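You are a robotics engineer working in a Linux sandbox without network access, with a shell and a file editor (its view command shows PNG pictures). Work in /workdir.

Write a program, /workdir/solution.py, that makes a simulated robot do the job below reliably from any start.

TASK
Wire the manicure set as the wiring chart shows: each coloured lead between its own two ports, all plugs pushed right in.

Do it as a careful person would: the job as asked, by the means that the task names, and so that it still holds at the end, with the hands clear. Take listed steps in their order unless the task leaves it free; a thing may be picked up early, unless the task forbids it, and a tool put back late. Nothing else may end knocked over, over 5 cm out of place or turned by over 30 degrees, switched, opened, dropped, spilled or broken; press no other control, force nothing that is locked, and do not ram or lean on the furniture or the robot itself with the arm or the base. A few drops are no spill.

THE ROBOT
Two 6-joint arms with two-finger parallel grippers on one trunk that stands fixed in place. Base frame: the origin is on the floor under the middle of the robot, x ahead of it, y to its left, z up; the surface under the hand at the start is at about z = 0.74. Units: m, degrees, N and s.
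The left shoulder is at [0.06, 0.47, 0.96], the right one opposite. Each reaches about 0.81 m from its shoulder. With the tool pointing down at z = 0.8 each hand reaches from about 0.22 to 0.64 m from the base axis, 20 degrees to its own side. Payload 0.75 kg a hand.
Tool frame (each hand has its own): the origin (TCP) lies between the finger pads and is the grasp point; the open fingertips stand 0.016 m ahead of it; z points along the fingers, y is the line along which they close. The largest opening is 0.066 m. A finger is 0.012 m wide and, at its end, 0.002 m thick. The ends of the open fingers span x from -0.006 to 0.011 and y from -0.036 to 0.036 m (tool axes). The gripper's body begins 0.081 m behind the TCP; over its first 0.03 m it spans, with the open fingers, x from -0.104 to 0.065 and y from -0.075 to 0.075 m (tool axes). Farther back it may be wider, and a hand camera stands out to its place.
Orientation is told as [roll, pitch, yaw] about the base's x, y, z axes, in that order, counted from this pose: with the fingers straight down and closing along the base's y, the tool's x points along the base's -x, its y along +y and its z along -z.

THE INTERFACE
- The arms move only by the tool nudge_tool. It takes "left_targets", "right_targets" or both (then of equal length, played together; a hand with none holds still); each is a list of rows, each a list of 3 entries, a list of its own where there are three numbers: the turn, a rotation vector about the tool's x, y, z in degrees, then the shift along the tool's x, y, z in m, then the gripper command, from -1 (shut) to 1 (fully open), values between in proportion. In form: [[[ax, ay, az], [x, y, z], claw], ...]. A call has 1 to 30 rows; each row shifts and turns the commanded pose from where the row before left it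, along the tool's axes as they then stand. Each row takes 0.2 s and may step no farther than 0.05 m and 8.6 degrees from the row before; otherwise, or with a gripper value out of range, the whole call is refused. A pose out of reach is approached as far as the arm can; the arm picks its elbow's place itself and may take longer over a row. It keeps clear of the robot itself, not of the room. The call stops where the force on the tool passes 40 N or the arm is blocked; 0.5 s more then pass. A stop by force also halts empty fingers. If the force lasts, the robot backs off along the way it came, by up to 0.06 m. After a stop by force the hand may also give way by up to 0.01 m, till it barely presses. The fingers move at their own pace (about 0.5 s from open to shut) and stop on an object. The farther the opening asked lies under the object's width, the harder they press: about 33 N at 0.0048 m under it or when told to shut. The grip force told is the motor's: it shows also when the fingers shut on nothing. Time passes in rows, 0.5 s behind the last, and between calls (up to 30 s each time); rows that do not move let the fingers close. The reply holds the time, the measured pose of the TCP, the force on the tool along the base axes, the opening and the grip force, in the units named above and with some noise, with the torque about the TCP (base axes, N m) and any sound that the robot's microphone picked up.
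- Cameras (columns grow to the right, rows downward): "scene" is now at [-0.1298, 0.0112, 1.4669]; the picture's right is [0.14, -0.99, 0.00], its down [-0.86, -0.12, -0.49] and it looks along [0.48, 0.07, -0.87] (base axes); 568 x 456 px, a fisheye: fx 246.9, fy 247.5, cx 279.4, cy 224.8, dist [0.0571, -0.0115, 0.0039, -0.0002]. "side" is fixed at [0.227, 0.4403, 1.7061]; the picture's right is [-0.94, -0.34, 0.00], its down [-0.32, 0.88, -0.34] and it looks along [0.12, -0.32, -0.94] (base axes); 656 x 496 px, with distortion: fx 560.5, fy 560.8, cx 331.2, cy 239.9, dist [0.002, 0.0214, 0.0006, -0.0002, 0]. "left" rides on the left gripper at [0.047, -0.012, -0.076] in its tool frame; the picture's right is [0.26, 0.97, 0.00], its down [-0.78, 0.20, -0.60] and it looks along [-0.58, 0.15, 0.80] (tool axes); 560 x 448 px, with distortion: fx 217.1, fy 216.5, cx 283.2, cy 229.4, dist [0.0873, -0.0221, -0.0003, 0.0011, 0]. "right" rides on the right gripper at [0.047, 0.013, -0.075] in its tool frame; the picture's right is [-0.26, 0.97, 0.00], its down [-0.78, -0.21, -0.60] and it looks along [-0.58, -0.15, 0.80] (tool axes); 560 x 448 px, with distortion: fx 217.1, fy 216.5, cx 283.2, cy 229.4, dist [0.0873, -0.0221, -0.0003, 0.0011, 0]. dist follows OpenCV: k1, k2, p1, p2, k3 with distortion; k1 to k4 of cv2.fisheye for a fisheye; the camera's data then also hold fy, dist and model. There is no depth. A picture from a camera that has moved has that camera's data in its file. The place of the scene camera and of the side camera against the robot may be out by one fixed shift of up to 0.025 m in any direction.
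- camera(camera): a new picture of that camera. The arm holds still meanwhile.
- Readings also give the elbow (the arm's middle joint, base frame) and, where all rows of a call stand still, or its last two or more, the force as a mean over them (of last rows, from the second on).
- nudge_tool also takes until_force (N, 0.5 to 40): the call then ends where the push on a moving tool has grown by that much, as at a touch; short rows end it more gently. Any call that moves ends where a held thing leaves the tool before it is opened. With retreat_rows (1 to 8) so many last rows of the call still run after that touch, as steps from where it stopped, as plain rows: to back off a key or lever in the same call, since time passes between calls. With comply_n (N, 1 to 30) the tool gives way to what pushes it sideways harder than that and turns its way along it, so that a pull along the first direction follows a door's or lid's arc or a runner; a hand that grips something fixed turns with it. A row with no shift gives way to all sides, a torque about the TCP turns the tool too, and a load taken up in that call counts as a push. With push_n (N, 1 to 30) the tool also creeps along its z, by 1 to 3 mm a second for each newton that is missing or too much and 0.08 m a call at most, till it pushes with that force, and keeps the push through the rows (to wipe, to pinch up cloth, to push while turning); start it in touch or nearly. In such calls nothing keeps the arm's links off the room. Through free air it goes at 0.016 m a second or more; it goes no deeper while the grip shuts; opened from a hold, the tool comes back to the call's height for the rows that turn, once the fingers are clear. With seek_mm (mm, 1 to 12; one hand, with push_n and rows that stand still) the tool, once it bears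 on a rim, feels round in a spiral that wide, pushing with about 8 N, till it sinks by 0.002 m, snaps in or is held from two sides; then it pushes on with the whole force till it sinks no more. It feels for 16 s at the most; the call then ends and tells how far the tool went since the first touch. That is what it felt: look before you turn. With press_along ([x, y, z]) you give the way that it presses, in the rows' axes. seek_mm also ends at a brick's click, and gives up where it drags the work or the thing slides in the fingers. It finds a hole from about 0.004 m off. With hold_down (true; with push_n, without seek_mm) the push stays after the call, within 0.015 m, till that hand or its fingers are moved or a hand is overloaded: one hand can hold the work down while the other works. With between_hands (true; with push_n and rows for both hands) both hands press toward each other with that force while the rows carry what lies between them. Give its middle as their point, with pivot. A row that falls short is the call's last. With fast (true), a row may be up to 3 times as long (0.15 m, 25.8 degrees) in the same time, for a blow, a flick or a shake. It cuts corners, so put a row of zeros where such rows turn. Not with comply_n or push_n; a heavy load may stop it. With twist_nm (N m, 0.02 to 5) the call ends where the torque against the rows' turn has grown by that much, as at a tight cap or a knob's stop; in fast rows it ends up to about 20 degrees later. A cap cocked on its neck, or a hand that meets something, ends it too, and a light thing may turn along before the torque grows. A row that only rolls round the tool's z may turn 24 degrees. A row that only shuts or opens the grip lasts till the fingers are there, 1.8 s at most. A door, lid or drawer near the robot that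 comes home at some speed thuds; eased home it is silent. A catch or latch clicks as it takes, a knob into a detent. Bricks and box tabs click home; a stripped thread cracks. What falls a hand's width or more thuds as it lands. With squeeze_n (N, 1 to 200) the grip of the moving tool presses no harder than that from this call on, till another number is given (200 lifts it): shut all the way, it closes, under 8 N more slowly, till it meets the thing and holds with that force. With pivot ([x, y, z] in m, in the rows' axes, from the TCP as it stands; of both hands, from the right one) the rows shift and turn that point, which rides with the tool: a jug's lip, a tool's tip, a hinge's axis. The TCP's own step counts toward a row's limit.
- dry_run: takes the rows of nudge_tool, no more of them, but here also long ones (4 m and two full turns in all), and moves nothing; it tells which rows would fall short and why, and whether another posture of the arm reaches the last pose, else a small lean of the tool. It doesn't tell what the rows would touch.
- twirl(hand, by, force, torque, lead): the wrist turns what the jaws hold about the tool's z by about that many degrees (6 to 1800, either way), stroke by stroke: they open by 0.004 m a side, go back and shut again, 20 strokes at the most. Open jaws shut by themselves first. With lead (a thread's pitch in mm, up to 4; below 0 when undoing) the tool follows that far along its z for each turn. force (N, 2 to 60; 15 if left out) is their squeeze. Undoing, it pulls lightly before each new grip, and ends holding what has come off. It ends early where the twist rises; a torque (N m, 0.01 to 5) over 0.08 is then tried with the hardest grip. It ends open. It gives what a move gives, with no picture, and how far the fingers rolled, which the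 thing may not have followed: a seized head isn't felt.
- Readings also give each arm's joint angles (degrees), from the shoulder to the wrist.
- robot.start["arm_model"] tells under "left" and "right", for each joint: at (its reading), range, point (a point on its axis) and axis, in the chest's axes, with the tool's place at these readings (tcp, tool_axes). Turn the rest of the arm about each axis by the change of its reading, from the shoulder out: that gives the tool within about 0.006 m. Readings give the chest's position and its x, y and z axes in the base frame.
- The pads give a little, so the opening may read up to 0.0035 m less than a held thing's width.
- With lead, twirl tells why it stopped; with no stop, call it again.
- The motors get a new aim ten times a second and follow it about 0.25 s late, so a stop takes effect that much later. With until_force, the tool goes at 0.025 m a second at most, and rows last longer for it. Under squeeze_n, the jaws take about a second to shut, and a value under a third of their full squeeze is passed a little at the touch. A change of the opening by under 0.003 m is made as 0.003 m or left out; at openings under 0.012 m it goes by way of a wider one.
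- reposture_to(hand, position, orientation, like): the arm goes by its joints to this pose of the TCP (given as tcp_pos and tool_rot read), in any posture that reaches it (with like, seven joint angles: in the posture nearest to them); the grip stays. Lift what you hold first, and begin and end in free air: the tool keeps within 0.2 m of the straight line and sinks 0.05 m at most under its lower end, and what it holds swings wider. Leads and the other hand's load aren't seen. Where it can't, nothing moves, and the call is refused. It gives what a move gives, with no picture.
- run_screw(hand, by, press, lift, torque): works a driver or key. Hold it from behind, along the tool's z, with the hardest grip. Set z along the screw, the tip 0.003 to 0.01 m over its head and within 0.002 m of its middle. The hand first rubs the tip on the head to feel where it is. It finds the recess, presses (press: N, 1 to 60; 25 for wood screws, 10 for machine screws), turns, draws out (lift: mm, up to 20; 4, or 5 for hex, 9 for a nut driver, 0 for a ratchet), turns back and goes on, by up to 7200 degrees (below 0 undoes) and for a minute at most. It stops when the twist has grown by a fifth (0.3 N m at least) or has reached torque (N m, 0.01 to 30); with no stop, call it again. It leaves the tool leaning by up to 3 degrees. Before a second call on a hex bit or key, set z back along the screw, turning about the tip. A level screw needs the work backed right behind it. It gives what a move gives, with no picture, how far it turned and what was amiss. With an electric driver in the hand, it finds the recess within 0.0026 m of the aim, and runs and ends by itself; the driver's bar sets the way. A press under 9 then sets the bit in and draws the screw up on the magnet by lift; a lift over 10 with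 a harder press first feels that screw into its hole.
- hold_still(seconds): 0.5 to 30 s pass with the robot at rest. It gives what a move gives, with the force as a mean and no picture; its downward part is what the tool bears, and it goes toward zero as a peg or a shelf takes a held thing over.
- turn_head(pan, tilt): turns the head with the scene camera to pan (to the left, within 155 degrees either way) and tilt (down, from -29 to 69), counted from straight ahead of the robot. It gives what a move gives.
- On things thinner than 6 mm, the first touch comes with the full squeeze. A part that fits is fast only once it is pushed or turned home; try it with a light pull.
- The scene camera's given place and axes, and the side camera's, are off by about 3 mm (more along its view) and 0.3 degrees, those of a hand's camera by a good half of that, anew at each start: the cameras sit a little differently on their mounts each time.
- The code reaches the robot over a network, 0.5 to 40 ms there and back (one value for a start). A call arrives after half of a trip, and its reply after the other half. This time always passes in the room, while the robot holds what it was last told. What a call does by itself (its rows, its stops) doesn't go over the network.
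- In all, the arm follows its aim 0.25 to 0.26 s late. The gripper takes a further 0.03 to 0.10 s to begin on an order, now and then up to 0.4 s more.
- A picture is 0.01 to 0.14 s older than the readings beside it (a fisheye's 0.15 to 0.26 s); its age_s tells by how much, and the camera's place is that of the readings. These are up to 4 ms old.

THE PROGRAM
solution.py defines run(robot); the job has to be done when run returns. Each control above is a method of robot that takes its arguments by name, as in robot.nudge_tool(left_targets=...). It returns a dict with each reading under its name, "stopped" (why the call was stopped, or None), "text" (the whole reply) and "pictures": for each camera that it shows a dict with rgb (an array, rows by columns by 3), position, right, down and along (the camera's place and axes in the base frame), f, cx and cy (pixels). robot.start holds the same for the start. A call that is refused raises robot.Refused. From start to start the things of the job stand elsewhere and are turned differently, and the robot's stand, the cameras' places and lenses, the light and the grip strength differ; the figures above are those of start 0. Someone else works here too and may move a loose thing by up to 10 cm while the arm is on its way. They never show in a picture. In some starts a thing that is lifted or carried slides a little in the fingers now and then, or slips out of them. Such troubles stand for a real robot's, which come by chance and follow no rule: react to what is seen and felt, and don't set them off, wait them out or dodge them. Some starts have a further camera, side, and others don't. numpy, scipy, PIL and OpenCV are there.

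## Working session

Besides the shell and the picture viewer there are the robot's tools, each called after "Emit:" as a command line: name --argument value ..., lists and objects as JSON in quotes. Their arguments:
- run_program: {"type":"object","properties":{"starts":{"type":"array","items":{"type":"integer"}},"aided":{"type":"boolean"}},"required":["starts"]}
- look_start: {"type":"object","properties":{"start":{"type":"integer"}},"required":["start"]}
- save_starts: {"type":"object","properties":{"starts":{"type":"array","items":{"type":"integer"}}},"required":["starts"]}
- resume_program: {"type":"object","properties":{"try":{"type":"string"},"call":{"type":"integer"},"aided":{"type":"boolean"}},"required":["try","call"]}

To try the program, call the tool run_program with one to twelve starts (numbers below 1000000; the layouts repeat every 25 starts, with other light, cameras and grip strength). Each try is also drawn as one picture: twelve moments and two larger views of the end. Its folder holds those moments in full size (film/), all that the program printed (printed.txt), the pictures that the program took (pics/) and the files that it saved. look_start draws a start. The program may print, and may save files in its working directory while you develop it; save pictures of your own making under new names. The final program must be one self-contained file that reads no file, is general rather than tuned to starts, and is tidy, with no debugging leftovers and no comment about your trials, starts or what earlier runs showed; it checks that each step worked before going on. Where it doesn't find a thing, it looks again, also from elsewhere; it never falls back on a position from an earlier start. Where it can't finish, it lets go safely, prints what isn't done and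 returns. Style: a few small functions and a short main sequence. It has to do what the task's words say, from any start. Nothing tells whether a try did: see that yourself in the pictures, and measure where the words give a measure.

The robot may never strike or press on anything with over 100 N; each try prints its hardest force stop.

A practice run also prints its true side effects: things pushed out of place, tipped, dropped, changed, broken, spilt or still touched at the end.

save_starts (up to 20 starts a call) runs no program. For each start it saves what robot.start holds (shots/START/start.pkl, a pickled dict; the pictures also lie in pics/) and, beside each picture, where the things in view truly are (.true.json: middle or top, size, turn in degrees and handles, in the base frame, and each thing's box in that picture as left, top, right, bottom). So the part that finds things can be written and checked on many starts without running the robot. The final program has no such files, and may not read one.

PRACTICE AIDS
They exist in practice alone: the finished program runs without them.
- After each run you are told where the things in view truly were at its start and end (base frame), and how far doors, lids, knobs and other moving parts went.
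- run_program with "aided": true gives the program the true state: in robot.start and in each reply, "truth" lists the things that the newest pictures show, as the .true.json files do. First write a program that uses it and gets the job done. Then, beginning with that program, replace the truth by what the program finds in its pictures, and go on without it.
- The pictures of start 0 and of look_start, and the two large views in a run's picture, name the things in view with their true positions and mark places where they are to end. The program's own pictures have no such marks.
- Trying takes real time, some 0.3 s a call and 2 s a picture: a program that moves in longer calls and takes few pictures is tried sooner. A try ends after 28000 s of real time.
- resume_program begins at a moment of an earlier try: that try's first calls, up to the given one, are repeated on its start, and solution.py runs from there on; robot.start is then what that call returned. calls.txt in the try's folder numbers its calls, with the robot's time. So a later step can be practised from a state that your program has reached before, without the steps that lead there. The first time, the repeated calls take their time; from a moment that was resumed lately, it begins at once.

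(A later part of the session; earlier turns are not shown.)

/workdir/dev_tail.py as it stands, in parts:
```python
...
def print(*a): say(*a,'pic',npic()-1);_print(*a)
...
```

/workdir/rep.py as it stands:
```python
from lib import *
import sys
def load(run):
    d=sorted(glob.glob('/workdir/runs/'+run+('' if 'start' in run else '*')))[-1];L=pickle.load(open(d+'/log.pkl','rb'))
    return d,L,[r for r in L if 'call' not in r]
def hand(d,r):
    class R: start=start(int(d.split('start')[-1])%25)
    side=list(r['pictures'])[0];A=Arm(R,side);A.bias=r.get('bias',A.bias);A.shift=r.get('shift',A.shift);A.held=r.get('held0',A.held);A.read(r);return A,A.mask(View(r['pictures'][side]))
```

```bash
cd /workdir; cat src/d_arm.py src/e_scene.py src/f_trim.py
```

```text
# ---------------------------------------------------------------- the arms

JOINTS = [0, 1, 3, 4, 5, 6]
# A joint rests behind its command by its sag, and by its friction against the way that it last moved.
SAG = np.radians([0.0, -0.35, 0.07, 0.0, 0.0, 0.0])
FRICTION = np.radians([0.17, 1.15, 0.56, 0.15, 0.26, 0.17])
STIFFNESS = np.array([250.0, 270.0, 255.0, 115.0, 260.0, 100.0])
OPEN, AJAR, NARROW, SHUT = 1.0, 0.0, -0.34, -1.0
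# Where the right hand's fingers stand in its picture, round a plug and wide open. The left hand's is the mirror image.
FINGERS = {0.0126: [[(381, 448), (291, 186), (293, 172), (420, 190), (495, 193), (560, 240), (900, 448)],
                    [(268, 448), (274, 243), (266, 183), (160, 257), (20, 305), (0, 380), (0, 448)]],
           0.066: [[(503, 448), (350, 183), (350, 153), (560, 155), (640, 155), (720, 160), (900, 448)],
                   [(185, 448), (226, 214), (213, 189), (55, 266), (-110, 305), (-130, 380), (0, 448)]]}
# A held plug shows how far the camera sits to one side; the fingers move by this many pixels for each metre of that.
FINGER_PIXELS = 3300


def tool_axes(yaw, tilt, roll):
    """The fingers lean forward by tilt along the heading yaw, and roll about that heading."""
    return Rotation.from_euler("ZXY", [yaw, roll, -tilt]).as_matrix() @ TOOL_DOWN


class Arm:
    """An arm that truly stands off by a shift, with a bias in each joint. Only told and aim are as the robot has them."""

    def __init__(self, robot, side):
        model = robot.start["arm_model"][side]
        chest = np.array(robot.start["chest position"])
        self.robot, self.side, self.sign = robot, side, 1 if side == "left" else -1
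        self.zero = np.radians(model["at"])[JOINTS]
        self.limits = np.radians(model["range"])[JOINTS].T
        self.points = np.array(model["point"])[JOINTS] + chest
        self.axes = unit(np.array(model["axis"])[JOINTS])
        self.tool = pose(turn(turn_of(np.array(model["tool_axes"]).T)), model["tcp"] + chest)
        self.shift, self.bias, self.way, self.claw = np.zeros(3), np.zeros(6), np.zeros(6), OPEN
        self.read(robot.start)
        self.aim, self.held, self.origin, self.misses, self.casts = self.told, np.eye(4), None, Counter(), []
        self.eye = carry(np.linalg.inv(self.told), robot.start["pictures"][side]["position"])

    def read(self, reply):
        axes = Rotation.from_euler("xyz", reply[self.side + "_tool_rot"], degrees=True).as_matrix() @ TOOL_DOWN
        self.reply, self.told = reply, pose(axes, reply[self.side + "_tcp_pos"])
        readings = np.radians(reply[self.side + "_joint angles"])[JOINTS]
        self.joints = self.solve(shifted(self.told, self.shift), readings)[0] + self.bias
        self.pose = self.forward(self.joints)[0]
        self.opening = reply[self.side + "_opening"]

    def holds_plug(self):
        return self.claw == SHUT and 0.01 < self.opening < 0.0138

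    def forward(self, joints):
        """The tool's pose and Jacobian at these joint angles."""
        link, axes, points = pose(np.eye(3), self.shift), [], []
        for axis, point, spin in zip(self.axes, self.points, turn(self.axes * (joints - self.zero)[:, None])):
            axes.append(link[:3, :3] @ axis)
            points.append(carry(link, point))
            link = link @ pose(spin, point - spin @ point)
        tool = link @ self.tool
        return tool, np.c_[np.cross(axes, tool[:3, 3] - points), axes].T

    def as_told(self, joints):
        return shifted(self.forward(joints - self.bias)[0], -self.shift)

    def solve(self, target, joints):
        """The joint angles for a pose, starting from the given ones, and whether they reach it."""
        for _ in range(40):
            tool, jacobian = self.forward(joints)
            error = np.r_[target[:3, 3] - tool[:3, 3], turn_of(target[:3, :3] @ tool[:3, :3].T)]
            if np.abs(error).max() < 1e-5:
                return joints, True
            step = np.linalg.solve(jacobian.T @ jacobian + 1e-5 * np.eye(6), jacobian.T @ error)
            joints = joints + step / max(1, np.abs(step).max() / 0.4)
        return joints, False

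    def posture(self, target):
        """The joint angles for a pose with the elbow up and the wrist bent down, or None."""
        azimuth = yaw_of(target[:3, 3] - 0.15 * target[:3, 2] - self.points[1])
        spin = (azimuth - yaw_of(np.cross(target[:3, 1], UP)) + np.pi) % (2 * np.pi) - np.pi
        joints, reached = self.solve(target, np.array([-self.sign * azimuth, 0.5, 1.5, 0.0, 0.8, -self.sign * spin]))
        within = ((joints > self.limits[0] + 0.05) & (joints < self.limits[1] - 0.05)).all()
        return joints if reached and within and joints[4] > 0.15 else None

    def send(self, commands, **options):
        """Commands a run of joint angles. Tells whether it ran to its end."""
        rows, last = [], self.aim
        for joints in commands:
            aim = self.as_told(joints)
            step = step_between(last, aim)
            count = int(max(np.linalg.norm(step[:3]) / 0.045, np.linalg.norm(step[3:]) / 0.14)) + 1
            for share in np.arange(count, 0, -1):
                step = step_between(last, aim) / share
                rows.append([np.degrees(step[3:]).round(5).tolist(), step[:3].round(7).tolist(), self.claw])
                last = moved(last, step)
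        for first in range(0, len(rows), 30):
            self.read(self.robot.nudge_tool(**{self.side + "_targets": rows[first:first + 30]}, **options))
            if self.reply["stopped"] or "out of reach" in self.reply["text"]:
                self.aim, self.way = self.told, np.zeros(6)
                return False
        self.aim = last
        return True

    def lag(self):
        return SAG + self.way * FRICTION

    def go(self, *targets, pace=0.025):
        """Moves through the targets in straight lines, allowing for each joint's sag and friction."""
        joints, here, commands = self.joints, self.pose, []
        for target in targets:
            first, end = joints, self.posture(target) if joints[4] > 0 else None
            end = self.solve(target, joints)[0] if end is None else end
            count = int(max(distance(target, here) / pace, np.abs(end - first).max() / (4 * pace))) + 1
            for share in np.arange(1, count + 1) / count:
                between = first + share * (end - first)
                place = here[:3, 3] + share * (target[:3, 3] - here[:3, 3])
                wanted = self.solve(pose(self.forward(between)[0][:3, :3], place), between)[0]
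                joints, self.way = wanted, np.where(np.abs(wanted - joints) > 0.001, np.sign(wanted - joints), self.way)
                commands.append(joints + self.lag())
            here = target
        return self.send(commands)

    def right_wrist(self):
        """Turns the forearm back over if the wrist has come to be bent the other way."""
        joints = self.posture(self.pose)
        if self.joints[4] < 0 and joints is not None:
            self.read(self.robot.reposture_to(hand=self.side, like=np.insert(np.degrees(joints), 2, 0).tolist(),
                                              position=self.reply[self.side + "_tcp_pos"], orientation=self.reply[self.side + "_tool_rot"]))
            self.aim, self.way = self.told, np.zeros(6)

    def creep(self, target):
        """Moves slowly through free air, and learns from where the arm stops what its command truly is."""
        if self.go(target, pace=0.01):
            self.aim = moved(self.aim, 0.7 * step_between(self.aim, self.as_told(self.joints + self.lag())))

    def grip(self, claw):
        """Stops pressing on whatever the hand touches, and moves the fingers."""
        self.claw, self.way = claw, np.zeros(6)
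        if not self.send([self.joints + self.lag()] * 3):
            self.send([self.joints] * 2)

    def look(self):
        return self.mask(View(self.robot.camera(camera=self.side)["pictures"][self.side], self.casts))

    def mask(self, view):
        view.pose = self.pose @ np.linalg.inv(self.told) @ view.pose
        (near, narrow), (far, wide) = FINGERS.items()
        for outline in narrow + (self.opening - near) / (far - near) * np.subtract(wide, narrow):
            outline[:, 0] = view.centre[0] - self.sign * (outline[:, 0] - view.centre[0]) + FINGER_PIXELS * self.held[1, 3]
            cv2.fillPoly(view.free, [np.int32(outline)], 0)
        return view



# ---------------------------------------------------------------- the overview

# Width, height, and the colour of the front: its chroma and its log brightness against the wood.
UNITS = {"NAIL LAMP": (0.19, 0.152, (-0.14, 0.25, 0.2)), "DUST EXTRACTOR": (0.17, 0.087, (0.14, 0.33, -0.2)),
         "POWER HUB": (0.19, 0.086, (-0.01, 0.08, -1.2)), "DRILL CONTROL": (0.15, 0.101, (0.06, 0.58, -0.8)),
         "HANDPIECE DOCK": (0.08, 0.076, (-0.15, 0.27, -0.28))}
FOOT = 0.004
HEAD_POSES = [(5, 52), (15, 44), (-5, 58)]
# Where the chart draws the ports, from the first to the last.
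CHART_PLACES = np.array([0, 0.272, 0.433, 0.522, 0.607, 0.744, 0.854, 1])
# How each ink on the chart departs from the paper, in log red/green and log blue/green.
INKS = {"yellow": (0.065, -0.22), "green": (-0.085, -0.14), "red": (0.25, -0.03), "blue": (-0.055, 0.1)}


def find_units(view):
    """The rough pose of each unit's face that shows, from left to right, from where its colour begins behind the bare wood."""
    grid = table_grid(np.array([0.54, 0.15, TABLE]), (0.2, 0.7))
    bright = np.log(view.sample(view.grey, grid) + 4)
    colours = np.dstack([view.sample(chroma(view), grid), bright - np.median(bright[:40, 150:-150])])
    kinds = np.array([(0, 0, -0.1)] + [colour for _, _, colour in UNITS.values()])
    nearest = np.linalg.norm((colours[:, :, None] - kinds) * [1, 1, 0.3], axis=-1).argmin(-1)
    x, y = np.mgrid[-60:61, -60:61] * MAP_CELL
    faces, vacant = {}, np.ones(nearest.shape, bool)
    for kind, (name, (width, _, _)) in enumerate(UNITS.items(), 1):
        best, own = 1.2, cv2.morphologyEx(np.uint8(nearest == kind), cv2.MORPH_OPEN, np.ones((1, 5)))
        own = cv2.morphologyEx(own, cv2.MORPH_CLOSE, np.ones((1, 21)))
        for yaw in np.radians(np.arange(-24, 25, 3)):
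            behind, beside = x * np.cos(yaw) + y * np.sin(yaw), np.abs(y * np.cos(yaw) - x * np.sin(yaw)) - width / 2
            front, wood = ((np.abs(behind - side * 0.012) < 0.012) & (beside < 0) for side in (1, -1))
            flanks = (np.abs(behind - 0.006) < 0.006) & (np.abs(beside - 0.007) < 0.007)
            score = (correlate(own, front / front.sum() - 0.5 * flanks / flanks.sum())
                     + correlate(nearest == 0, wood / wood.sum())) * vacant
            if score.max() > best:
                best, place = score.max(), grid.reshape(-1, 3)[score.argmax()]
                faces[name] = pose(np.c_[-heading(yaw + np.pi / 2), UP, -heading(yaw)], place + FOOT * UP)
        if name in faces:
            vacant &= grid[..., 1] < faces[name][1, 3] - width / 2
    return faces


def overview(robot, faces, attempt):
    """A picture of the scene, from another head pose at each attempt. Sets the faces of the units that show in it."""
    pan, tilt = HEAD_POSES[attempt % len(HEAD_POSES)]
    robot.turn_head(pan=pan, tilt=tilt)
    view = View(robot.camera(camera="scene")["pictures"]["scene"])
    faces.update(find_units(view))
    return view


def read_chart(view, faces):
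    """The lead's colour for each port, from the upright strokes on the chart behind the hub, or None."""
    left, up = np.meshgrid(np.arange(0.35, -0.35, -0.002), np.arange(0.08, 0.32, 0.002))
    sheet = view.sample(np.float32(view.rgb), faces["POWER HUB"][:3, 3] + np.dstack([0.2 + up / 4, left, up]))
    sheet = np.log(cv2.blur(sheet, (1, 13)) + 4)
    ink, inks = sheet - cv2.morphologyEx(sheet, cv2.MORPH_CLOSE, np.ones((1, 21))), np.array(list(INKS.values()))
    along = cv2.blur(ink[..., ::2] - ink[..., 1:2], (3, 1)) @ unit(inks).T
    kind = along.argmax(-1)
    combs = np.array([np.rint(first + CHART_PLACES * width) for width in range(120, 190) for first in range(350 - width)], int)
    strokes = np.clip(along.max(-1) / np.linalg.norm(inks, axis=1)[kind], 0, 1.5)[:, combs]
    row, comb = np.unravel_index(strokes.prod(-1).argmax(), strokes.shape[:2])
    wiring = [list(INKS)[index] for index in kind[row, combs[comb]]]
    return wiring if strokes[row, comb].min() > 0.25 and all(wiring.count(colour) == 2 for colour in INKS) else None


def in_front(plug, faces):
    places = [(carry(np.linalg.inv(face), plug[:3, 3]), UNITS[name][0]) for name, face in faces.items()]
    return all(out > 0.008 or abs(across) > width / 2 + 0.025 for (across, _, out), width in places)


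def loose_plugs(views, faces, colour, count):
    """The likeliest plugs of a colour that lie in front of the units, from left to right."""
    middle, plugs = np.array([0.42, 0.05, TABLE + PLUG_RADIUS]), []
    found = [item for view in views for item in lying_plugs(view, colour, middle, (0.24, 0.7))]
    for _, plug in sorted(found, key=lambda item: -item[0]):
        if in_front(plug, faces) and all(distance(plug, other) > 0.025 for other in plugs):
            plugs.append(plug)
    return sorted(plugs[:count], key=lambda plug: -plug[1, 3])


def clutter(view, spot, colours):
    """How much of the table round a plug's place is covered by these leads."""
    x, y = np.mgrid[-0.04:0.04:MAP_CELL, -0.024:0.024:MAP_CELL]
    return sum(view.sample(tint(view, colour), carry(spot, np.dstack([x, y, 0 * x]))).mean() for colour in colours)


# ---------------------------------------------------------------- learning how the joints are misread

# Where the hand stands before a face (to the right, up, out) and how it is held (yaw, tilt, roll), for the left arm.
SURVEY = [((0.0, 0.11, 0.11), (0, 15, 0)), ((-0.05, 0.09, 0.09), (-20, 15, 0)), ((0.0, 0.08, 0.07), (0, 20, -25)),
          ((0.05, 0.09, 0.1), (20, 15, 0)), ((0.0, 0.09, 0.16), (0, 32, 0))]
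# How far off the joints, the arm's place and the face's heading are likely to be.
TRIM_SPREAD = np.r_[np.radians([0.6, 0.6, 0.7, 4, 4, 4]), 0.03, 0.03, 0.007, 0.06]


def trim(arm, sightings, rough):
    """Sets the arm's bias and shift so that its sightings of a face agree with the overview. Gives the face."""
    def misfits(x):
        face = moved(rough, [0, 0, 0, 0, x[9], 0])
        steps = [step_between(face, shifted(arm.forward(joints + x[:6])[0], x[6:9] - arm.shift) @ seen) for joints, seen in sightings]
        return np.r_[(steps / np.repeat([0.001, 0.01], 3)).ravel(), x / TRIM_SPREAD]

    x = least_squares(misfits, np.zeros(10), loss="soft_l1", x_scale=0.01).x
    arm.bias, arm.shift = x[:6], x[6:9]
    arm.read(arm.reply)
    return moved(rough, [0, 0, 0, 0, x[9], 0])


def calibrate(arm, faces, name):
    """Looks at one face from several sides. Tells whether it was made out often enough."""
    face, sightings = faces[name], []
    for place, angles in SURVEY:
        yaw, tilt, roll = np.radians(angles) * [arm.sign, 1, arm.sign]
        hand = pose(tool_axes(yaw_of(-face[:3, 2]) + yaw, tilt, roll), carry(face, np.multiply(place, [arm.sign, 1, 1])))
        if strain(arm, hand, faces, 0.8) > 4:
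            continue
        arm.go(hand, pace=0.04)
        view = arm.look()
        hide_leads(view)
        for reach, twist in ((0.03, 0.05), (0.07, 0.25)):
            found, match, area = find_face(view, name, face, reach, twist)
            if match > 0.8 and area > 0.001:
                sightings.append((arm.joints - arm.bias, np.linalg.inv(arm.pose) @ found))
                face = trim(arm, sightings, faces[name])
                break
    return len(sightings) > 2
```

```bash
cd /workdir; cat src/h_plug_in.py src/c_plug.py
```

```text
# ---------------------------------------------------------------- plugging in

# How deep a pin must be seen to be: before any firm push has shown its full depth, and at the least.
DEEP, SEATED = PIN_LENGTH - 0.0012, PIN_LENGTH - 0.0022
# How far a face may seem to move from one look to the next, while it stands and while it is pushed.
STANDING = [0.0007, 0.0007, 0.0007, 0.004, 0.004, 0.004]
SLIDING = [0.001, 0.0003, 0.004, 0.002, 0.01, 0.002]


def inspect(arm, faces, port, colour, tilt):
    """Looks at a port from above and sets its face right. Gives how deep a plug's pin is in it, or None."""
    name, _, place = port
    roll = roll_at_port(arm, faces, port, planned_grip(tilt))[1]
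    arm.claw = OPEN
    for gap, height, twist in ((0.05, 0.07, 0.05), (0.09, 0.1, 0.15)):
        arm.go(shifted(hand_for(socket(faces[name], place, gap), roll, planned_grip(tilt)), height * UP), pace=0.04)
        view = arm.look()
        hide_leads(view)
        face, match, area = find_face(view, name, faces[name], gap, twist)
        if match > 0.75 and area > 0.0008:
            faces[name] = face
            fits = [fit_plug(view, colour, socket(face, place, gap), [0.004, 0.0004, 0.0004, 0.01, 0.03, 0.03]) for gap in (-0.01, -0.003)]
            plug, share = max(fits, key=lambda fit: fit[1])
            return -pin_offset(face, place, plug)[2] if share > 0.3 else None
    raise Trouble(f"the {name.lower()} is not where it seemed to be")


class Insertion:
    """Guides a held plug into a port by the hand's camera.

    A picture gives the line of sight to the pin well, and its distance poorly; scale sets that right at a touch.
    """

    def __init__(self, arm, faces, port, colour):
        self.arm, self.faces, self.port, self.colour, (self.name, _, self.place) = arm, faces, port, colour, port
        self.scale, self.bearable = 0.99, 40

    def choose_roll(self):
        cost, self.roll = roll_at_port(self.arm, self.faces, self.port, self.arm.held)
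        along, _, up = carry(np.linalg.inv(self.arm.held), PAD)
        if cost > self.bearable or not -0.012 < along < 0.004 or abs(up) > 0.007:
            raise Trouble(f"the {self.colour} plug sits badly in the fingers")
        self.bearable = min(self.bearable, cost + 5)

    def take_stance(self):
        """Notes how the hand is turned and how its joints trail, to keep both through the pushes."""
        self.axes, self.lag = self.hand(0)[:3, :3], self.arm.lag()

    def grip(self):
        return shifted(self.arm.held, (self.scale - 1) * (carry(self.arm.held, [PIN_TIP, 0, 0]) - self.arm.eye))

    def hand(self, gap):
        return hand_for(socket(self.faces[self.name], self.place, gap), self.roll, self.grip())

    def offset(self):
        return pin_offset(self.faces[self.name], self.place, self.arm.pose @ self.grip())

    def rescale(self, axes):
        """Moves the pin along its line of sight till it is nearest to the port in these axes of the face."""
        eye = carry(np.linalg.inv(self.faces[self.name]) @ self.arm.pose, self.arm.eye) - [self.place, PORT_HEIGHT, 0]
        sight = (self.offset() - eye)[axes] / self.scale
        self.scale = -eye[axes] @ sight / (sight @ sight)

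    def look(self, priors, spread, reach):
        """Measures the plug in the fingers and the face afresh. Tells whether the face was made out."""
        view = self.arm.look()
        see_grip(self.arm, view, self.colour)
        hide_leads(view)
        corners = [(x, y * r, z * r) for x, r in ((0, 0.007), (BODY_END, 0.007), (PIN_TIP, 0.003)) for y in (-1, 1) for z in (-1, 1)]
        cv2.fillConvexPoly(view.free, cv2.convexHull(np.int32(view.project(carry(self.arm.pose @ self.arm.held, corners)))), 0)
        fits = [align_face(view, self.name, start, prior, np.diag(1 / np.square(spread))) for start, prior in priors]
        face, _, match, _ = max(fits, key=lambda fit: fit[2])
        if match < 0.7:
            found, score, _ = find_face(view, self.name, priors[0][0], reach, 0.0)
            face, match = (found, score) if score > max(0.75, match + 0.1) else (face, match)
        self.faces[self.name] = face if match > 0.55 else priors[0][0]
        return match > 0.55

    def line_up(self, gaps):
        """Brings the pin up to the port. Tells whether it stands true."""
        self.arm.go(self.hand(gaps[0] + 0.014))
        anchor, seen = self.faces[self.name], False
        for gap in gaps:
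            if gap < 0.015 and not seen:
                raise Trouble(f"the {self.name.lower()} is not where it was")
            self.arm.creep(self.hand(gap))
            seen |= self.look([(self.faces[self.name], anchor)], STANDING, np.clip(gap / 2, 0.005, 0.02))
            anchor = anchor if distance(anchor, self.faces[self.name]) < 0.005 else self.faces[self.name]
        return np.linalg.norm(self.offset()[:2]) < 0.002

    def push(self, loads):
        """Presses along the port's axis with each load in turn. Tells whether the plug snapped in, and whether it was seen."""
        arm, face, snapped = self.arm, self.faces[self.name], False
        tip = carry(arm.pose @ self.grip(), [PIN_TIP, 0, 0])
        for load in loads:
            pads = carry(self.hand(self.offset()[2] - 0.0015), PAD)
            joints = arm.solve(pose(self.axes, pads - self.axes @ PAD), arm.joints)[0]
            torques = arm.forward(joints)[1][:3].T @ -face[:3, 2] * load
            arm.send([joints + self.lag + torques / STIFFNESS])
            if snapped:
                break
            snapped = "snap" in str(arm.reply.get("heard"))
        travel = carry(arm.pose @ self.grip(), [PIN_TIP, 0, 0]) - tip
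        return snapped, self.look([(shifted(face, share * travel),) * 2 for share in (0.5, 1, 0)], SLIDING, 0.015)

    def entered(self):
        """Whether the pin, as it was last seen, is in the port's mouth. If not, it is taken to rest on the face."""
        scale = self.scale
        self.rescale([0, 1])
        if np.linalg.norm(self.offset()[:2]) < 0.002 and self.offset()[2] < -0.001:
            return True
        self.rescale([2])
        self.scale = np.clip(self.scale, scale - 0.03, scale + 0.03)
        return False

    def push_home(self):
        """Pushes on, also while the unit slides back to the rail. Tells whether the plug is home."""
        for loads in [(9, 12, 15, 18, 21)] + [(18, 21, 24)] * 6:
            before = self.arm.pose
            snapped, seen = self.push(loads)
            if snapped or (seen and not self.entered()):
                return snapped
            if distance(before, self.arm.pose) < 0.002 and loads[0] > 9:
                return seen and -self.offset()[2] > SEATED
        return False

    def run(self):
        self.choose_roll()
        if not self.arm.go(shifted(self.hand(0.075), 0.02 * UP)):
            raise Trouble(f"the {self.colour} plug did not get to its port")
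        self.arm.misses[self.port] += 1
        for attempt in range(5):
            if self.line_up((0.05, 0.035, 0.022, 0.013, 0.007, 0.003)[2 * bool(attempt):]):
                self.take_stance()
                _, seen = self.push((0, 2, 4, 6))
                if (not seen or self.entered()) and self.push_home():
                    self.arm.misses[self.port] -= 1
                    return
            self.choose_roll()
        raise Trouble(f"the {self.colour} plug would not go in")


def push_further(arm, faces, port, colour, tilt, depth):
    """Takes hold of a plug that is part way in its port, and pushes it home."""
    name, _, place = port
    grasp = hand_for(socket(faces[name], place, -depth), roll_at_port(arm, faces, port, planned_grip(tilt))[1], planned_grip(tilt))
    back = -grasp[:3, 2] + 0.4 * faces[name][:3, 2]
    arm.claw, arm.origin = NARROW, None
    arm.go(shifted(grasp, 0.05 * back))
    for gap in (0.03, 0.015, 0):
        arm.creep(shifted(grasp, gap * back))
    close_on(arm, colour, tilt)
    insertion = Insertion(arm, faces, port, colour)
    insertion.look([(faces[name],) * 2], STANDING, 0.01)
    insertion.choose_roll()
    insertion.take_stance()
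    insertion.push_home()


# ---------------------------------------------------------------- colours and plugs
# Plug axes: x towards the pin, from the middle of the body.

WOOD = np.array([0.25, -0.38])
# Log red/green and log blue/green, counted from the wood's.
CHROMA = {"yellow": (-0.03, -0.7), "green": (-0.65, -0.25), "red": (0.85, 0.25), "blue": (-0.55, 0.72),
          "pink": (0.13, 0.33), "purple": (0.15, 0.72), "neutral": (-0.2, 0.33), "wood": (0.0, 0.0)}
LEADS = {"yellow": (0.3, 0.7, -1), "green": (-0.8, 1, -0.2), "red": (1, -1, 0), "blue": (-1, 0, 1)}
PLUG_RADIUS, BODY_END, PIN_TIP = 0.007, 0.014, 0.024
MAP_CELL = 0.002
PLUG_PARTS = [[(BODY_END, 0.0068), (0.0, 0.0069), (-BODY_END, 0.0069)], [(-BODY_END, 0.00395), (-0.025, 0.00255)]]


@lru_cache(4)
def chroma(view):
    smooth = np.log(cv2.GaussianBlur(np.float32(view.rgb), (0, 0), 0.6) + 4)
    ratios = np.float32(smooth[..., ::2] - smooth[..., 1:2] - WOOD)
    x, y = np.mgrid[0.3:0.52:0.004, -0.35:0.65:0.004]
    table = view.sample(np.dstack([ratios, view.grey * view.free]), np.dstack([x, y, 0 * x + TABLE])).reshape(-1, 3)
    wood = table[(np.linalg.norm(table[:, :2], axis=1) < 0.45) & (table[:, 2] > 60), :2]
    if len(wood) > 100:
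        view.casts.append(np.median(wood, axis=0))
    return ratios - np.median(view.casts, axis=0) if view.casts else ratios


@lru_cache(8)
def tint(view, colour):
    """How much each pixel has of a lead's colour, from 0 to 1."""
    base, slack = ("neutral", 0.45) if colour == "blue" and not view.fisheye else ("wood", 0.2)
    way, offset = np.subtract(CHROMA[colour], CHROMA[base]), chroma(view) - CHROMA[base]
    along = offset @ way / (way @ way)
    aside = np.abs(offset @ unit(np.array([-way[1], way[0]])))
    fitting = np.clip(3 - 2 * aside / (0.08 + slack * np.abs(along)), 0, 1)
    return np.float32(np.clip((along - 0.2) / 0.6, 0, 1) * fitting * np.clip(view.rgb.max(-1) / 15 - 1, 0, 1))


def hide_leads(view):
    """Masks the leads in a picture, but not their dim reflections."""
    bright = view.rgb.max(-1)
    for coloured in (tint(view, colour) > 0.6 for colour in LEADS):
        if coloured.any():
            coloured &= bright > 0.45 * np.median(bright[coloured])
            view.free[cv2.dilate(cv2.erode(np.uint8(coloured), np.ones((2, 2))), np.ones((5, 5))) > 0] = 0


def plug_outline(view, plug):
    """Points on the plug's outline in its own axes, and the outward directions in the picture."""
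    points, normals, angles = [], [], np.linspace(0, 2 * np.pi, 36, endpoint=False)
    for part in PLUG_PARTS:
        rims = np.concatenate([np.c_[x + 0 * angles, r * np.cos(angles), r * np.sin(angles)] for x, r in part])
        flat = view.project(carry(plug, rims))
        hull = cv2.convexHull(np.float32(flat), returnPoints=False)[:, 0]
        hull = np.r_[hull, hull[0]]
        run = np.r_[0, np.cumsum(np.linalg.norm(np.diff(flat[hull], axis=0), axis=1))]
        spaced = np.linspace(0, run[-1], 80 if len(part) > 2 else 40, endpoint=False)
        points.append(np.stack([np.interp(spaced, run, c) for c in rims[hull].T], -1))
        line = view.project(carry(plug, points[-1]))
        normals.append(unit(np.roll(line, -1, 0) - np.roll(line, 1, 0))[:, ::-1] * [1, -1])
    return np.concatenate(points), np.concatenate(normals)


def colour_edges(view, colour, places, normals, reach):
    """How far out from each place the lead's colour ends, in pixels, and whether it does so clearly."""
    steps = np.arange(-reach - 3, reach + 3.1, 0.5)
    at = np.float32(places[:, None] + normals[:, None] * steps[:, None])
    contrast = cv2.GaussianBlur(np.float32(view.rgb @ np.array(LEADS[colour], float)), (0, 0), 0.7)
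    contrast, share = (cv2.remap(image, at[..., 0], at[..., 1], cv2.INTER_LINEAR) for image in (contrast, tint(view, colour)))
    fall = contrast[:, 5:-7] - contrast[:, 7:-5]
    clear = (share[:, 2:-10] > 0.45) & (share[:, 12:] < 0.4) & (fall > 2)
    best = np.clip(np.argmax(fall * clear, axis=1), 1, fall.shape[1] - 2)
    before, peak, after = (fall[np.arange(len(best)), best + i] for i in (-1, 0, 1))
    fraction = np.clip((before - after) / np.minimum(2 * (before + after - 2 * peak), -1e-3), -1, 1)
    return steps[6 + best] + fraction / 2, clear[np.arange(len(best)), best] & (peak >= np.maximum(before, after))


def fit_plug(view, colour, prior, spread, hidden=None):
    """Refines a plug's pose in one picture. Gives the pose and the share of its outline that was found."""
    plug = prior
    for reach in (9, 9, 6, 4, 3, 2, 2, 2):
        points, normals = plug_outline(view, plug)
        places = view.project(carry(plug, points))
        offsets, clear = colour_edges(view, colour, places, normals, reach)
        if hidden:
            clear &= ~hidden(points)
        nudged = [view.project(carry(moved(plug, step), points)) for step in np.eye(6) * 1e-5]
        jacobian = ((np.array(nudged) - places) * normals).sum(-1).T / 1e-5
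        weight = clear / (1 + (offsets / (0.25 * reach)) ** 2) / (0.5 * reach) ** 2
        stiffness = np.diag(1 / np.asarray(spread) ** 2)
        pull = jacobian.T * weight @ offsets + stiffness @ step_between(plug, prior)
        plug = moved(plug, np.linalg.solve(jacobian.T * weight @ jacobian + stiffness, pull))
    return plug, np.mean(clear & (np.abs(offsets) < 1))


def table_grid(middle, reach):
    x, y = np.meshgrid(*[np.arange(m - r, m + r, MAP_CELL) for m, r in zip(middle, reach)], indexing="ij")
    return np.stack([x, y, 0 * x + middle[2]], -1)


def correlate(image, pattern):
    return cv2.filter2D(np.float32(image), -1, np.float32(pattern), borderType=cv2.BORDER_CONSTANT)


@lru_cache(None)
def plug_patterns():
    """For each heading, what a lying plug looks like from above: a coloured body and tail with bare sides."""
    x, y = np.mgrid[-20:21, -20:21] * MAP_CELL
    patterns = {}
    for yaw in np.radians(np.arange(-180, 180, 7.5)):
        along, across = x * np.cos(yaw) + y * np.sin(yaw), np.abs(y * np.cos(yaw) - x * np.sin(yaw))
        body = (np.abs(along) < BODY_END) & (np.abs(across - 0.004) < 0.0022)
        tail = (np.abs(along + 0.025) < 0.011) & (across < 0.0025)
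        nose = (np.abs(along - 0.026) < 0.006) & (across < 0.007)
        sides = (np.abs(along + 0.005) < 0.028) & (across < 0.016) & (across > np.where(along < -0.02, 0.006, 0.01))
        parts = zip((body, tail, nose, sides), (0.85, 0.2, -0.4, -0.7))
        patterns[yaw] = cv2.GaussianBlur(np.float32(sum(weight * part / part.sum() for part, weight in parts)), (0, 0), 0.6)
    return patterns


def lying_plugs(view, colour, middle, reach):
    """Plugs of a colour on the table round a place, as (score, pose), the clearest first."""
    grid = table_grid(middle, np.add(reach, 0.04))
    share = view.sample(tint(view, colour) * view.free, grid)
    scores = np.array([correlate(share, pattern) for pattern in plug_patterns().values()])
    best, found = scores.max(0) * (np.abs(grid - middle)[..., :2] <= reach).all(-1), []
    while best.max() > 0.3:
        at = np.unravel_index(best.argmax(), best.shape)
        yaw = list(plug_patterns())[scores[:, at[0], at[1]].argmax()]
        found.append((best[at], pose(turn(UP * yaw), grid[at])))
        best[np.linalg.norm(grid - grid[at] + 0.008 * heading(yaw), axis=-1) < 0.03] = 0
    return found
```

```bash
cd /workdir; cat src/b_face.py; cat dev_head.py dev_tail.py; cat brief.py
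```

```text
# ---------------------------------------------------------------- the units' front faces
# Face axes: to the right, up, and out towards the robot, from the middle of the lower edge.

PORT_HEIGHT, RING_RADIUS, HOLE_RADIUS = 0.036, 0.009, 0.0035
# Lettering in mm: baseline, height, and where one letter gives way to the next, counted from the word's middle.
WORDS = {
    "POWER": (53.4, 9.0, [-23.4, -15.4, -6.1, 6.4, 14.5, 23.3]),
    "MOTOR": (53.3, 9.2, [-23.6, -13.4, -3.3, 4.2, 14.3, 23.7]),
    "FAN": (50.6, 13.6, [-18.0, -8.6, 5.2, 17.9]),
    "LAMP": (51.6, 12.1, [-23.1, -13.8, -1.3, 12.1, 23.5]),
    "DRILL": (51.8, 11.4, [-23.4, -12.0, -0.3, 3.9, 14.1, 23.9]),
    "NAIL LAMP": (3.0, 13.6, [-30.9, -23.2, -14.9, -11.2, -3.8, -1.3, 4.4, 12.7, 22.6, 30.6]),
    "DUST EXTRACTOR": (3.2, 12.7, [-49.5, -41.5, -33.5, -26.3, -19.7, -16.1, -10.3, -2.8, 3.8, 11.4, 18.9, 26.9, 33.0, 41.5, 49.4]),
    "POWER HUB": (3.5, 12.7, [-34.2, -27.1, -19.0, -7.7, -1.5, 6.3, 9.7, 17.9, 26.4, 34.5]),
    "DRILL CONTROL": (3.1, 12.8, [-43.7, -35.6, -27.8, -24.2, -17.7, -10.9, -8.9, -0.9, 7.5, 15.2, 21.9, 29.3, 37.8, 44.5]),
    "HANDPIECE DOCK": (5.4, 9.2, [-35.8, -30.0, -24.1, -18.7, -12.5, -7.1, -4.7, -0.3, 5.7, 10.3, 12.6, 18.5, 24.3, 30.1, 35.6]),
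}
STROKE = {"label": 0.14, "name": 0.115}
GAP = {"label": 0.13, "name": 0.125}
# The ports from left to right, as the chart has them too: unit, label, place along the face.
PORTS = [("NAIL LAMP", "POWER", 0.05), ("DUST EXTRACTOR", "POWER", 0.035),
         ("POWER HUB", "FAN", -0.06), ("POWER HUB", "LAMP", 0.0), ("POWER HUB", "DRILL", 0.06),
         ("DRILL CONTROL", "POWER", -0.04), ("DRILL CONTROL", "MOTOR", 0.04), ("HANDPIECE DOCK", "MOTOR", 0.0)]
DARK_INK = ("NAIL LAMP", "DUST EXTRACTOR")
CELL = 0.0005


@lru_cache(None)
def glyph(letter, stroke):
    """A letter's ink, 100 pixels each way, with a blank border."""
    ink = np.zeros((200, 200), np.uint8)
    cv2.putText(ink, letter, (25, 160), cv2.FONT_HERSHEY_SIMPLEX, 4, 255, round(110 * stroke))
    x, y, w, h = cv2.boundingRect(ink) if ink.any() else (0, 0, 1, 1)
    return np.pad(cv2.resize(ink[y:y + h, x:x + w], (100, 100)), 1).astype(np.float32) / 255


def word_ink(text, kind, u, v, blur):
    """The blurred ink of a word on a regular grid of places, in mm."""
    baseline, height, edges = WORDS[text]
    fine_u, fine_v = np.meshgrid(np.arange(u.min() - 6, u.max() + 6, 0.125), np.arange(v.min() - 6, v.max() + 6, 0.125))
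    ink, gap = 0, GAP[kind] * height
    for letter, left, right in zip(text, edges, edges[1:]):
        across = (fine_u - left - gap / 2) / (right - left - gap) * 100 + 0.5
        down = (baseline + height - fine_v) / height * 100 + 0.5
        ink = ink + cv2.remap(glyph(letter, STROKE[kind]), np.float32(across), np.float32(down), cv2.INTER_LINEAR)
    return cv2.GaussianBlur(ink, (0, 0), blur * 8)[48::4, 48::4][:u.shape[0], :u.shape[1]]


@lru_cache(None)
def face_marks(name, blur):
    """Each word and ring of a face as a grid of points with its blurred layers of ink."""
    marks, labels = [], [(label, place) for owner, label, place in PORTS if owner == name]
    for text, place in labels + [(name, 0.0)]:
        baseline, height, edges = WORDS[text]
        u, v = np.meshgrid(np.arange(edges[0] - 1.5, edges[-1] + 1.5, 0.5), baseline + np.arange(-1.5, height + 2, 0.5))
        ink = word_ink(text, "name" if text == name else "label", u, v, blur)
        marks.append((np.stack([u / 1e3 + place, v / 1e3, 0 * u], -1), [-ink if name in DARK_INK else ink]))
    for _, place in labels:
        u, v = np.meshgrid(*[np.arange(-0.012, 0.0121, CELL)] * 2)
        hole, ring = (1 / (1 + np.exp((np.hypot(u, v) - r) * 1700 / blur)) for r in (HOLE_RADIUS, RING_RADIUS))
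        marks.append((np.stack([u + place, v + PORT_HEIGHT, 0 * u], -1), [-hole, ring]))
    return marks


def mark_equations(view, face, points, layers, blur):
    """Normal equations for the face's pose from one mark, and how well the mark matches."""
    world = carry(face, points)
    seen = view.sample(view.free * np.float32(1), world) > 0.99
    grey = view.sample(view.grey, world)
    if blur > 0.7:
        sigma = np.sqrt(blur ** 2 - 0.7 ** 2) / (1e3 * CELL)
        grey = cv2.GaussianBlur(grey * seen, (0, 0), sigma) / (cv2.GaussianBlur(np.float32(seen), (0, 0), sigma) + 1e-6)
    if seen.sum() < 150 or layers[0][seen].std() + layers[-1][seen].std() < 0.12:
        return None
    spots, grey = points[seen], grey[seen]
    offset = (spots[:, :2] - spots[:, :2].mean(0)) * 100
    shading = np.c_[np.ones(len(spots)), offset, offset[:, 0] ** 2]
    basis = np.c_[np.array([layer[seen] for layer in layers]).T, shading]
    fit = np.linalg.lstsq(basis, grey, rcond=None)[0]
    residual = grey - basis @ fit
    unexplained = grey - shading @ np.linalg.lstsq(shading, grey, rcond=None)[0]
    match = np.sqrt(max(0, 1 - residual.var() / (unexplained.var() + 1))) * (fit[0] > 0 or len(layers) > 1)
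    dv, du = (slope[seen] / CELL for slope in np.gradient(sum(a * layer for a, layer in zip(fit, layers))))
    sight = spots - carry(np.linalg.inv(face), view.pose[:3, 3])
    slope = np.c_[du, dv, -(du * sight[:, 0] + dv * sight[:, 1]) / sight[:, 2]]
    jacobian = -np.c_[slope, np.cross(spots, slope)]
    jacobian -= basis @ np.linalg.lstsq(basis, jacobian, rcond=None)[0]
    noise = residual.var() + 1
    weight = match ** 4 / (1 + residual ** 2 / (4 * noise)) / (noise * 25 * blur ** 2)
    return jacobian.T * weight @ jacobian, jacobian.T * weight @ residual, match, seen.sum()


def align_face(view, name, face, prior, stiffness, blurs=(2.5, 2.5, 2.5, 1.5, 1.5, 1.5, 0.8, 0.8, 0.8, 0.8)):
    """Refines a face's pose in one picture. Gives the pose, its information, the match and the area seen."""
    for blur in blurs:
        parts = [mark_equations(view, face, *mark, blur) for mark in face_marks(name, blur)]
        parts = [part for part in parts if part]
        if not parts:
            return face, stiffness, 0.0, 0.0
        information = stiffness + sum(part[0] for part in parts)
        pull = sum(part[1] for part in parts) + stiffness @ step_between(face, prior)
        face = moved(face, np.linalg.solve(information, pull))
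    area = sum(part[3] for part in parts)
    return face, information, sum(part[2] * part[3] for part in parts) / area, area * CELL ** 2



def detail(image, seen):
    """The strokes in a picture of 1 mm cells, without its shading."""
    fine, coarse = (cv2.GaussianBlur(image * seen, (0, 0), s) / (cv2.GaussianBlur(seen, (0, 0), s) + 1e-6) for s in (0.9, 3))
    return np.float32((fine - coarse) * seen)


@lru_cache(None)
def face_template(name):
    ink, support = np.zeros((2, 70, 201), np.float32)
    for points, layers in face_marks(name, 0.8):
        columns, rows = (np.round(points[..., :2] * 1e3).astype(int) + [100, 0]).T
        ink[rows, columns] = (layers[0] + sum(layers[1:]) * (0.0 if name in DARK_INK else 0.8)).T
        support[rows, columns] = 1
    return detail(ink, support), support


def face_guesses(view, name, guess, reach, twist):
    """The best places for a face round a guess, by correlation at several depths and slants."""
    ink, support = face_template(name)
    margin, found = round(reach * 1e3), []
    u, v = np.meshgrid(np.arange(-100 - margin, 101 + margin), np.arange(-margin, 70 + margin))
    grid, eye = np.stack([u, v, 0 * u], -1) / 1e3, carry(np.linalg.inv(guess), view.pose[:3, 3])
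    pivot = pose(np.eye(3), [np.clip(eye[0], -0.06, 0.06), PORT_HEIGHT, 0])
    slants = np.arange(-twist, twist + 0.01, 0.05)
    for depth, yaw, roll in product(np.linspace(-reach, reach, 2 * round(reach / 0.01) + 1) * 0.8, slants, slants):
        plane = moved(guess @ pivot, np.r_[depth * unit(eye - pivot[:3, 3]), 0, yaw, roll]) @ np.linalg.inv(pivot)
        at = view.project(carry(plane, grid[::5, ::5])).astype(np.float32)
        at = cv2.remap(at, np.float32(u - u[0, 0]) / 5, np.float32(v - v[0, 0]) / 5, cv2.INTER_LINEAR, borderValue=(-999, -999))
        seen = cv2.remap(view.free, at, None, cv2.INTER_NEAREST).astype(np.float32)
        strokes = detail(np.log(cv2.remap(view.grey, at, None, cv2.INTER_LINEAR) + 10), seen)
        strokes /= np.sqrt(cv2.GaussianBlur(strokes ** 2, (0, 0), 4) + 0.03 ** 2)
        agreement, own, other = (cv2.matchTemplate(a, b, cv2.TM_CCORR)
                                 for a, b in ((strokes, ink), (seen, ink ** 2), (strokes ** 2, support)))
        score = agreement / np.sqrt((own + 2) * (other + 50)) * np.maximum(own, 0) ** 0.15
        _, best, _, (column, row) = cv2.minMaxLoc(score)
        found.append((best, moved(plane, np.r_[column - margin, row - margin, 0, 0, 0, 0] / 1e3)))
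    return [face for _, face in sorted(found, key=lambda item: -item[0])]


def find_face(view, name, guess, reach, twist=0.05):
    """A face's pose in one picture and its match, from a guess that may be out by reach."""
    stiffness = np.diag(1 / np.array([reach, reach, reach, 0.05, twist + 0.02, twist + 0.02]) ** 2)
    best = guess, 0.0, 0.0
    for start in face_guesses(view, name, guess, reach, twist)[:3]:
        face, _, match, area = align_face(view, name, start, guess, stiffness, (1.5, 1.5, 1.5, 0.8, 0.8, 0.8))
        best = max(best, (face, match, area), key=lambda fit: fit[1])
        if match > 0.8:
            break
    return best

import pickle
np.set_printoptions(precision=1,suppress=True,linewidth=190)
def true_plug(t):
    a=np.radians(t['yaw']+90);R=Rotation.from_euler('ZY',[a,-np.radians(t['tilt']-90)]).as_matrix()
    return pose(R,np.array(t['centre']))
def true_face(t):
    f=heading(np.radians(t['yaw']+90));return pose(np.array([[f[1],-f[0],0],UP,-f]).T,np.array([*t['centre'][:2],.744])-.075*f)
class Spy:
    def __init__(s,r): s.r=r;s.start=r.start;s.Refused=r.Refused;s.log=[];s.last=r.start;s.tag='';s.truth=r.start.get('truth') or [];s.known={t['name']:t for t in s.truth}
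    def __getattr__(s,n):
        def f(**k):
            x=getattr(s.r,n)(**k)
            if n=='camera': s.log.append(dict(s.last,pictures=x['pictures'],truth=x.get('truth'),tag=s.tag));s.truth=x.get('truth') or [];s.known.update({t['name']:t for t in s.truth})
            else:
                s.last=x;s.log.append(dict(x,call=(n,k)))
                ls=[l[:70] for l in x['text'].split('\n') if 'out of reach' in l or ':' not in l or not l.startswith(('t:','left','right','chest','head ','stops so'))]
                if ls: say('   !',len(s.log),ls)
            return x
        return f
    def dump(s): pickle.dump(s.log,open('log.pkl','wb'))

# ---- development harness
import time,traceback
SPY=None;LOG=[]
def say(*a): LOG.append(' '.join(('[%s]'%' '.join('%.1f'%y for y in x)) if isinstance(x,np.ndarray) else str(x) for x in a))
def tplug(colour,near):
    ts=[t for t in SPY.truth if t['name']==colour+' plug']
    return min(ts,key=lambda t:np.linalg.norm(t['centre']-near)) if ts else None
def wrap(name,after,owner=None):
    f=getattr(owner,name) if owner else globals()[name]
    def g(*a,**k):
        if name in('sight_plug','inspect','look','take','calibrate','scan_table'):SPY.tag=name
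        r=f(*a,**k)
        try:after(r,*a,**k)
        except Exception as e: say('devfail',name,repr(e))
        return r
    setattr(owner,name,g) if owner else globals().__setitem__(name,g)
def npic():return sum('call' not in r for r in SPY.log)
LST={'share':[]}
def note(**k):
    [r for r in SPY.log if 'call' not in r][-1].update(k)
wrap('fit_plug',lambda r,*a:LST['share'].append(r[1]))
def sh():
    s=max(LST['share'] or [0]);LST['share']=[];return 's%.2f'%s
wrap('align_face',lambda r,*a:LST.update(match=r[2],area=r[3]*1e4))
wrap('read_chart',lambda r,*a:say('chart',r))
wrap('calibrate',lambda r,arm,*a:say('cal',arm.side,r,np.degrees(arm.bias),arm.shift*1e3))
def d_sight(r,view,faces,c,guess,reach):
    t=tplug(c,r[:3,3]);say(' sight',npic()-1,r[:3,3]*1e3,'yaw %.0f pitch %.0f'%(np.degrees(yaw_of(r[:3,0])),np.degrees(r[2,0])),'moved',(r-guess)[:3,3]*1e3,sh());note(plug=r,colour=c);LST['plug']=r
wrap('sight_plug',d_sight)
def d_take(r,arm,faces,c,plug,tilt):
    d=step_between(planned_grip(tilt),arm.held);say(' took',npic()-1,arm.side,'tilt %.0f'%np.degrees(tilt),arm.opening,d[:3]*1e3,np.degrees(d[4:]),sh(),'off',carry(np.linalg.inv(LST['plug']),carry(LST['closed'],expected_grip(arm,tilt)[:3,3]))*1e3);note(held=arm.held,colour=c)
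wrap('take',d_take)
def d_inspect(r,arm,faces,port,c,tilt):
    say(' inspect',npic()-1,arm.side[0],port[0][:5],'m%.2f a%.0f'%(LST['match'],LST['area']),'depth',r and round(r*1e3,1),sh());note(face=faces[port[0]],port=port,colour=c)
wrap('inspect',d_inspect)
def d_look(r,s,*a):
    t=tplug(s.colour,s.arm.pose[:3,3]);u=SPY.known.get(s.name.lower());true=t and u and pin_offset(true_face(u),s.place,true_plug(t))*1e3
    F=np.linalg.norm(s.arm.reply[s.arm.side+'_contact_force'])
    say('  look',npic()-1,s.offset()*1e3,*(('true',true,t['tilt']) if t and u else ()),sh(),'m%.2f a%.0f'%(LST['match'],LST['area']),'g',s.arm.held[:3,3]*1e3,'%.0f'%np.degrees(np.arcsin(s.arm.held[2,0])),'k%.3f F%.0f'%(s.scale,F),'r%.0f e%.0f w%.0f'%(np.degrees(getattr(s,'roll',0)),*np.degrees(s.arm.joints[[2,4]])))
    note(face=s.faces[s.name],held=s.arm.held,colour=s.colour,port=(s.name,'',s.place),true=true)
wrap('look',d_look,Insertion)
wrap('push',lambda r,s,*a:say('  push',a[0],r),Insertion)
wrap('push_home',lambda r,s,*a:say('  home',r,s.offset()*1e3,'k%.3f'%s.scale),Insertion)
wrap('line_up',lambda r,s,*a:say('  lined',r),Insertion)
wrap('lay_down',lambda r,arm,hand:say(' laid',arm.side,hand[:3,3]*1e3))
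_lk=Arm.look
def _look(arm):
    v=_lk(arm);note(bias=arm.bias,shift=arm.shift,held0=arm.held);return v
Arm.look=_look
_wp=wire_port
def wire_port(arms,view,faces,port,colour,plug,w):
    say('PORT',PORTS.index(port),colour,'call',len(SPY.log),'pic',npic());return _wp(arms,view,faces,port,colour,plug,w)
wrap('push_further',lambda r,*a:say(' further'))
wrap('scan_table',lambda r,*a:say(' scanned'))
_ml=Job.move_lead
def _move(self,a,c,port,*r):
    say('PORT M',port[0][:5],'call',len(SPY.log),'pic',npic());return _ml(self,a,c,port,*r)
Job.move_lead=_move
wrap('crowded',lambda r,*a:r and say(' crowded'))
wrap('close_on',lambda r,arm,*a:LST.update(closed=arm.pose))
_print=print
def print(*a): say(*a,'pic',npic()-1);_print(*a)
_run=run
def run(robot):
    global SPY
    SPY=Spy(robot);t0=time.process_time()
    try:_run(SPY)
    except Exception: say(traceback.format_exc());_print(traceback.format_exc()[-600:])
    finally:
        SPY.dump();open('dev.txt','w').write('\n'.join(LOG)+'\n');_print('cpu %.0f'%(time.process_time()-t0),'tries',sum(l.startswith('PORT') for l in LOG))
import sys,re,glob
# compact log: one line for each port that went smoothly, details for the others
full='-v' in sys.argv
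for d in [a for a in sys.argv[1:] if a[0]!='-']:
  for run in sorted(glob.glob('/workdir/runs/'+d+('' if 'start' in d else '_*'))):
    T=open(run+'/dev.txt').read();print('==',run[14:])
    for B in re.split(r'\n(?=PORT)',T):
        L=B.split('\n')
        if not L[0].startswith('PORT'):
            print('\n'.join(l[:150] for l in L if not l.startswith(('chart','cal left True','cal right True'))));continue
        took=[l for l in L if l.startswith(' took')];homes=[l for l in L if l.startswith('  home')];lined=[l for l in L if l.startswith('  lined')]
        ins=[re.search(r'depth (\S+)',l).group(1) for l in L if l.startswith(' inspect')]
        tr=[l for l in L if l.startswith(('Trouble','Traceback','devfail'))]
        pose=[re.search(r'r\S+ e\S+ w\S+',l).group(0) for l in L if l.startswith('  look')]
        if '-a' not in sys.argv and not tr and len(lined)==(L[0][5]!='M') and len(took)==1 and 'pop' not in B and 'further' not in B and (len(ins)==2 or L[0][5]=='M') and sum(l.startswith('  push') for l in L)<5:continue
        print(L[0][5:],'|',' '.join(l.split()[2][0]+l.split()[4]+'(%s)'%l.split(']')[0].split()[-1] for l in took),pose[-1:] and pose[-1],'lined',''.join(l.split()[1][0] for l in lined),'push',sum(l.startswith('  push') for l in L),'stops',B.count('stopped in'),'scan' if 'scanned' in B else '','crowded' if 'crowded' in B else '','further' if 'further' in B else '','snap' if 'snap' in B else '','POP' if 'pop' in B else '',' '.join(ins),*tr)
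```

```bash
cd /workdir; cat top4.py mv.py ed.py mk.sh; ls runs | tail -8; python top4.py 024_start18 && python -c "
from PIL import Image; print(Image.open('v/g1.png').size)"
```

```text
from rep import *
ims=[]
for run in sys.argv[1:]:
    d,L,P=load(run);S=[(k,r) for k,r in enumerate(P) if 'scene' in r['pictures']]
    y0=find_units(View(S[0][1]['pictures']['scene']))['POWER HUB'][1,3]
    for k,r in S[1:]:
        v=View(r['pictures']['scene']);x,y=np.mgrid[0.6:0.18:-0.0025,y0+.5:y0-.7:-0.0025]
        im=v.sample(v.rgb,np.dstack([x,y,0*x+TABLE+.005])).copy();cv2.putText(im,run[9:]+':%d'%k,(5,160),0,.6,(255,255,0),2);ims.append(im)
save('g1',grid(ims,4))
from rep import *
ims=[]
for run,ks in eval(sys.argv[1]):
    d,L,P=load(run)
    for k in ks:
        c,p=list(P[k]['pictures'].items())[0];im=np.ascontiguousarray(p['rgb'][::-1,::-1] if c!='scene' else p['rgb'])
        im=im[100:448,80:480].copy() if c!='scene' else im[60:408,100:500].copy()
        cv2.putText(im,run[9:]+':%d'%k,(5,25),0,.7,(255,255,0),2);ims.append(im)
save('g1',grid(ims,4))
def sub(f,a,b,n=1):
    s=open('/workdir/src/'+f).read();assert s.count(a)>=1,(f,a);open('/workdir/src/'+f,'w').write(s.replace(a,b) if n==0 else s.replace(a,b,n))
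def between(f,a,b,new):
    s=open('/workdir/src/'+f).read();i=s.index(a);j=s.index(b,i) if b else len(s);open('/workdir/src/'+f,'w').write(s[:i]+new+s[j:])
cat src/*.py dev_head.py dev_tail.py > solution.py; python -c "import solution"
023_start22
023_start4
024_start17
024_start18
024_start19
024_start21
024_start22
024_start7
(1920, 840)
```

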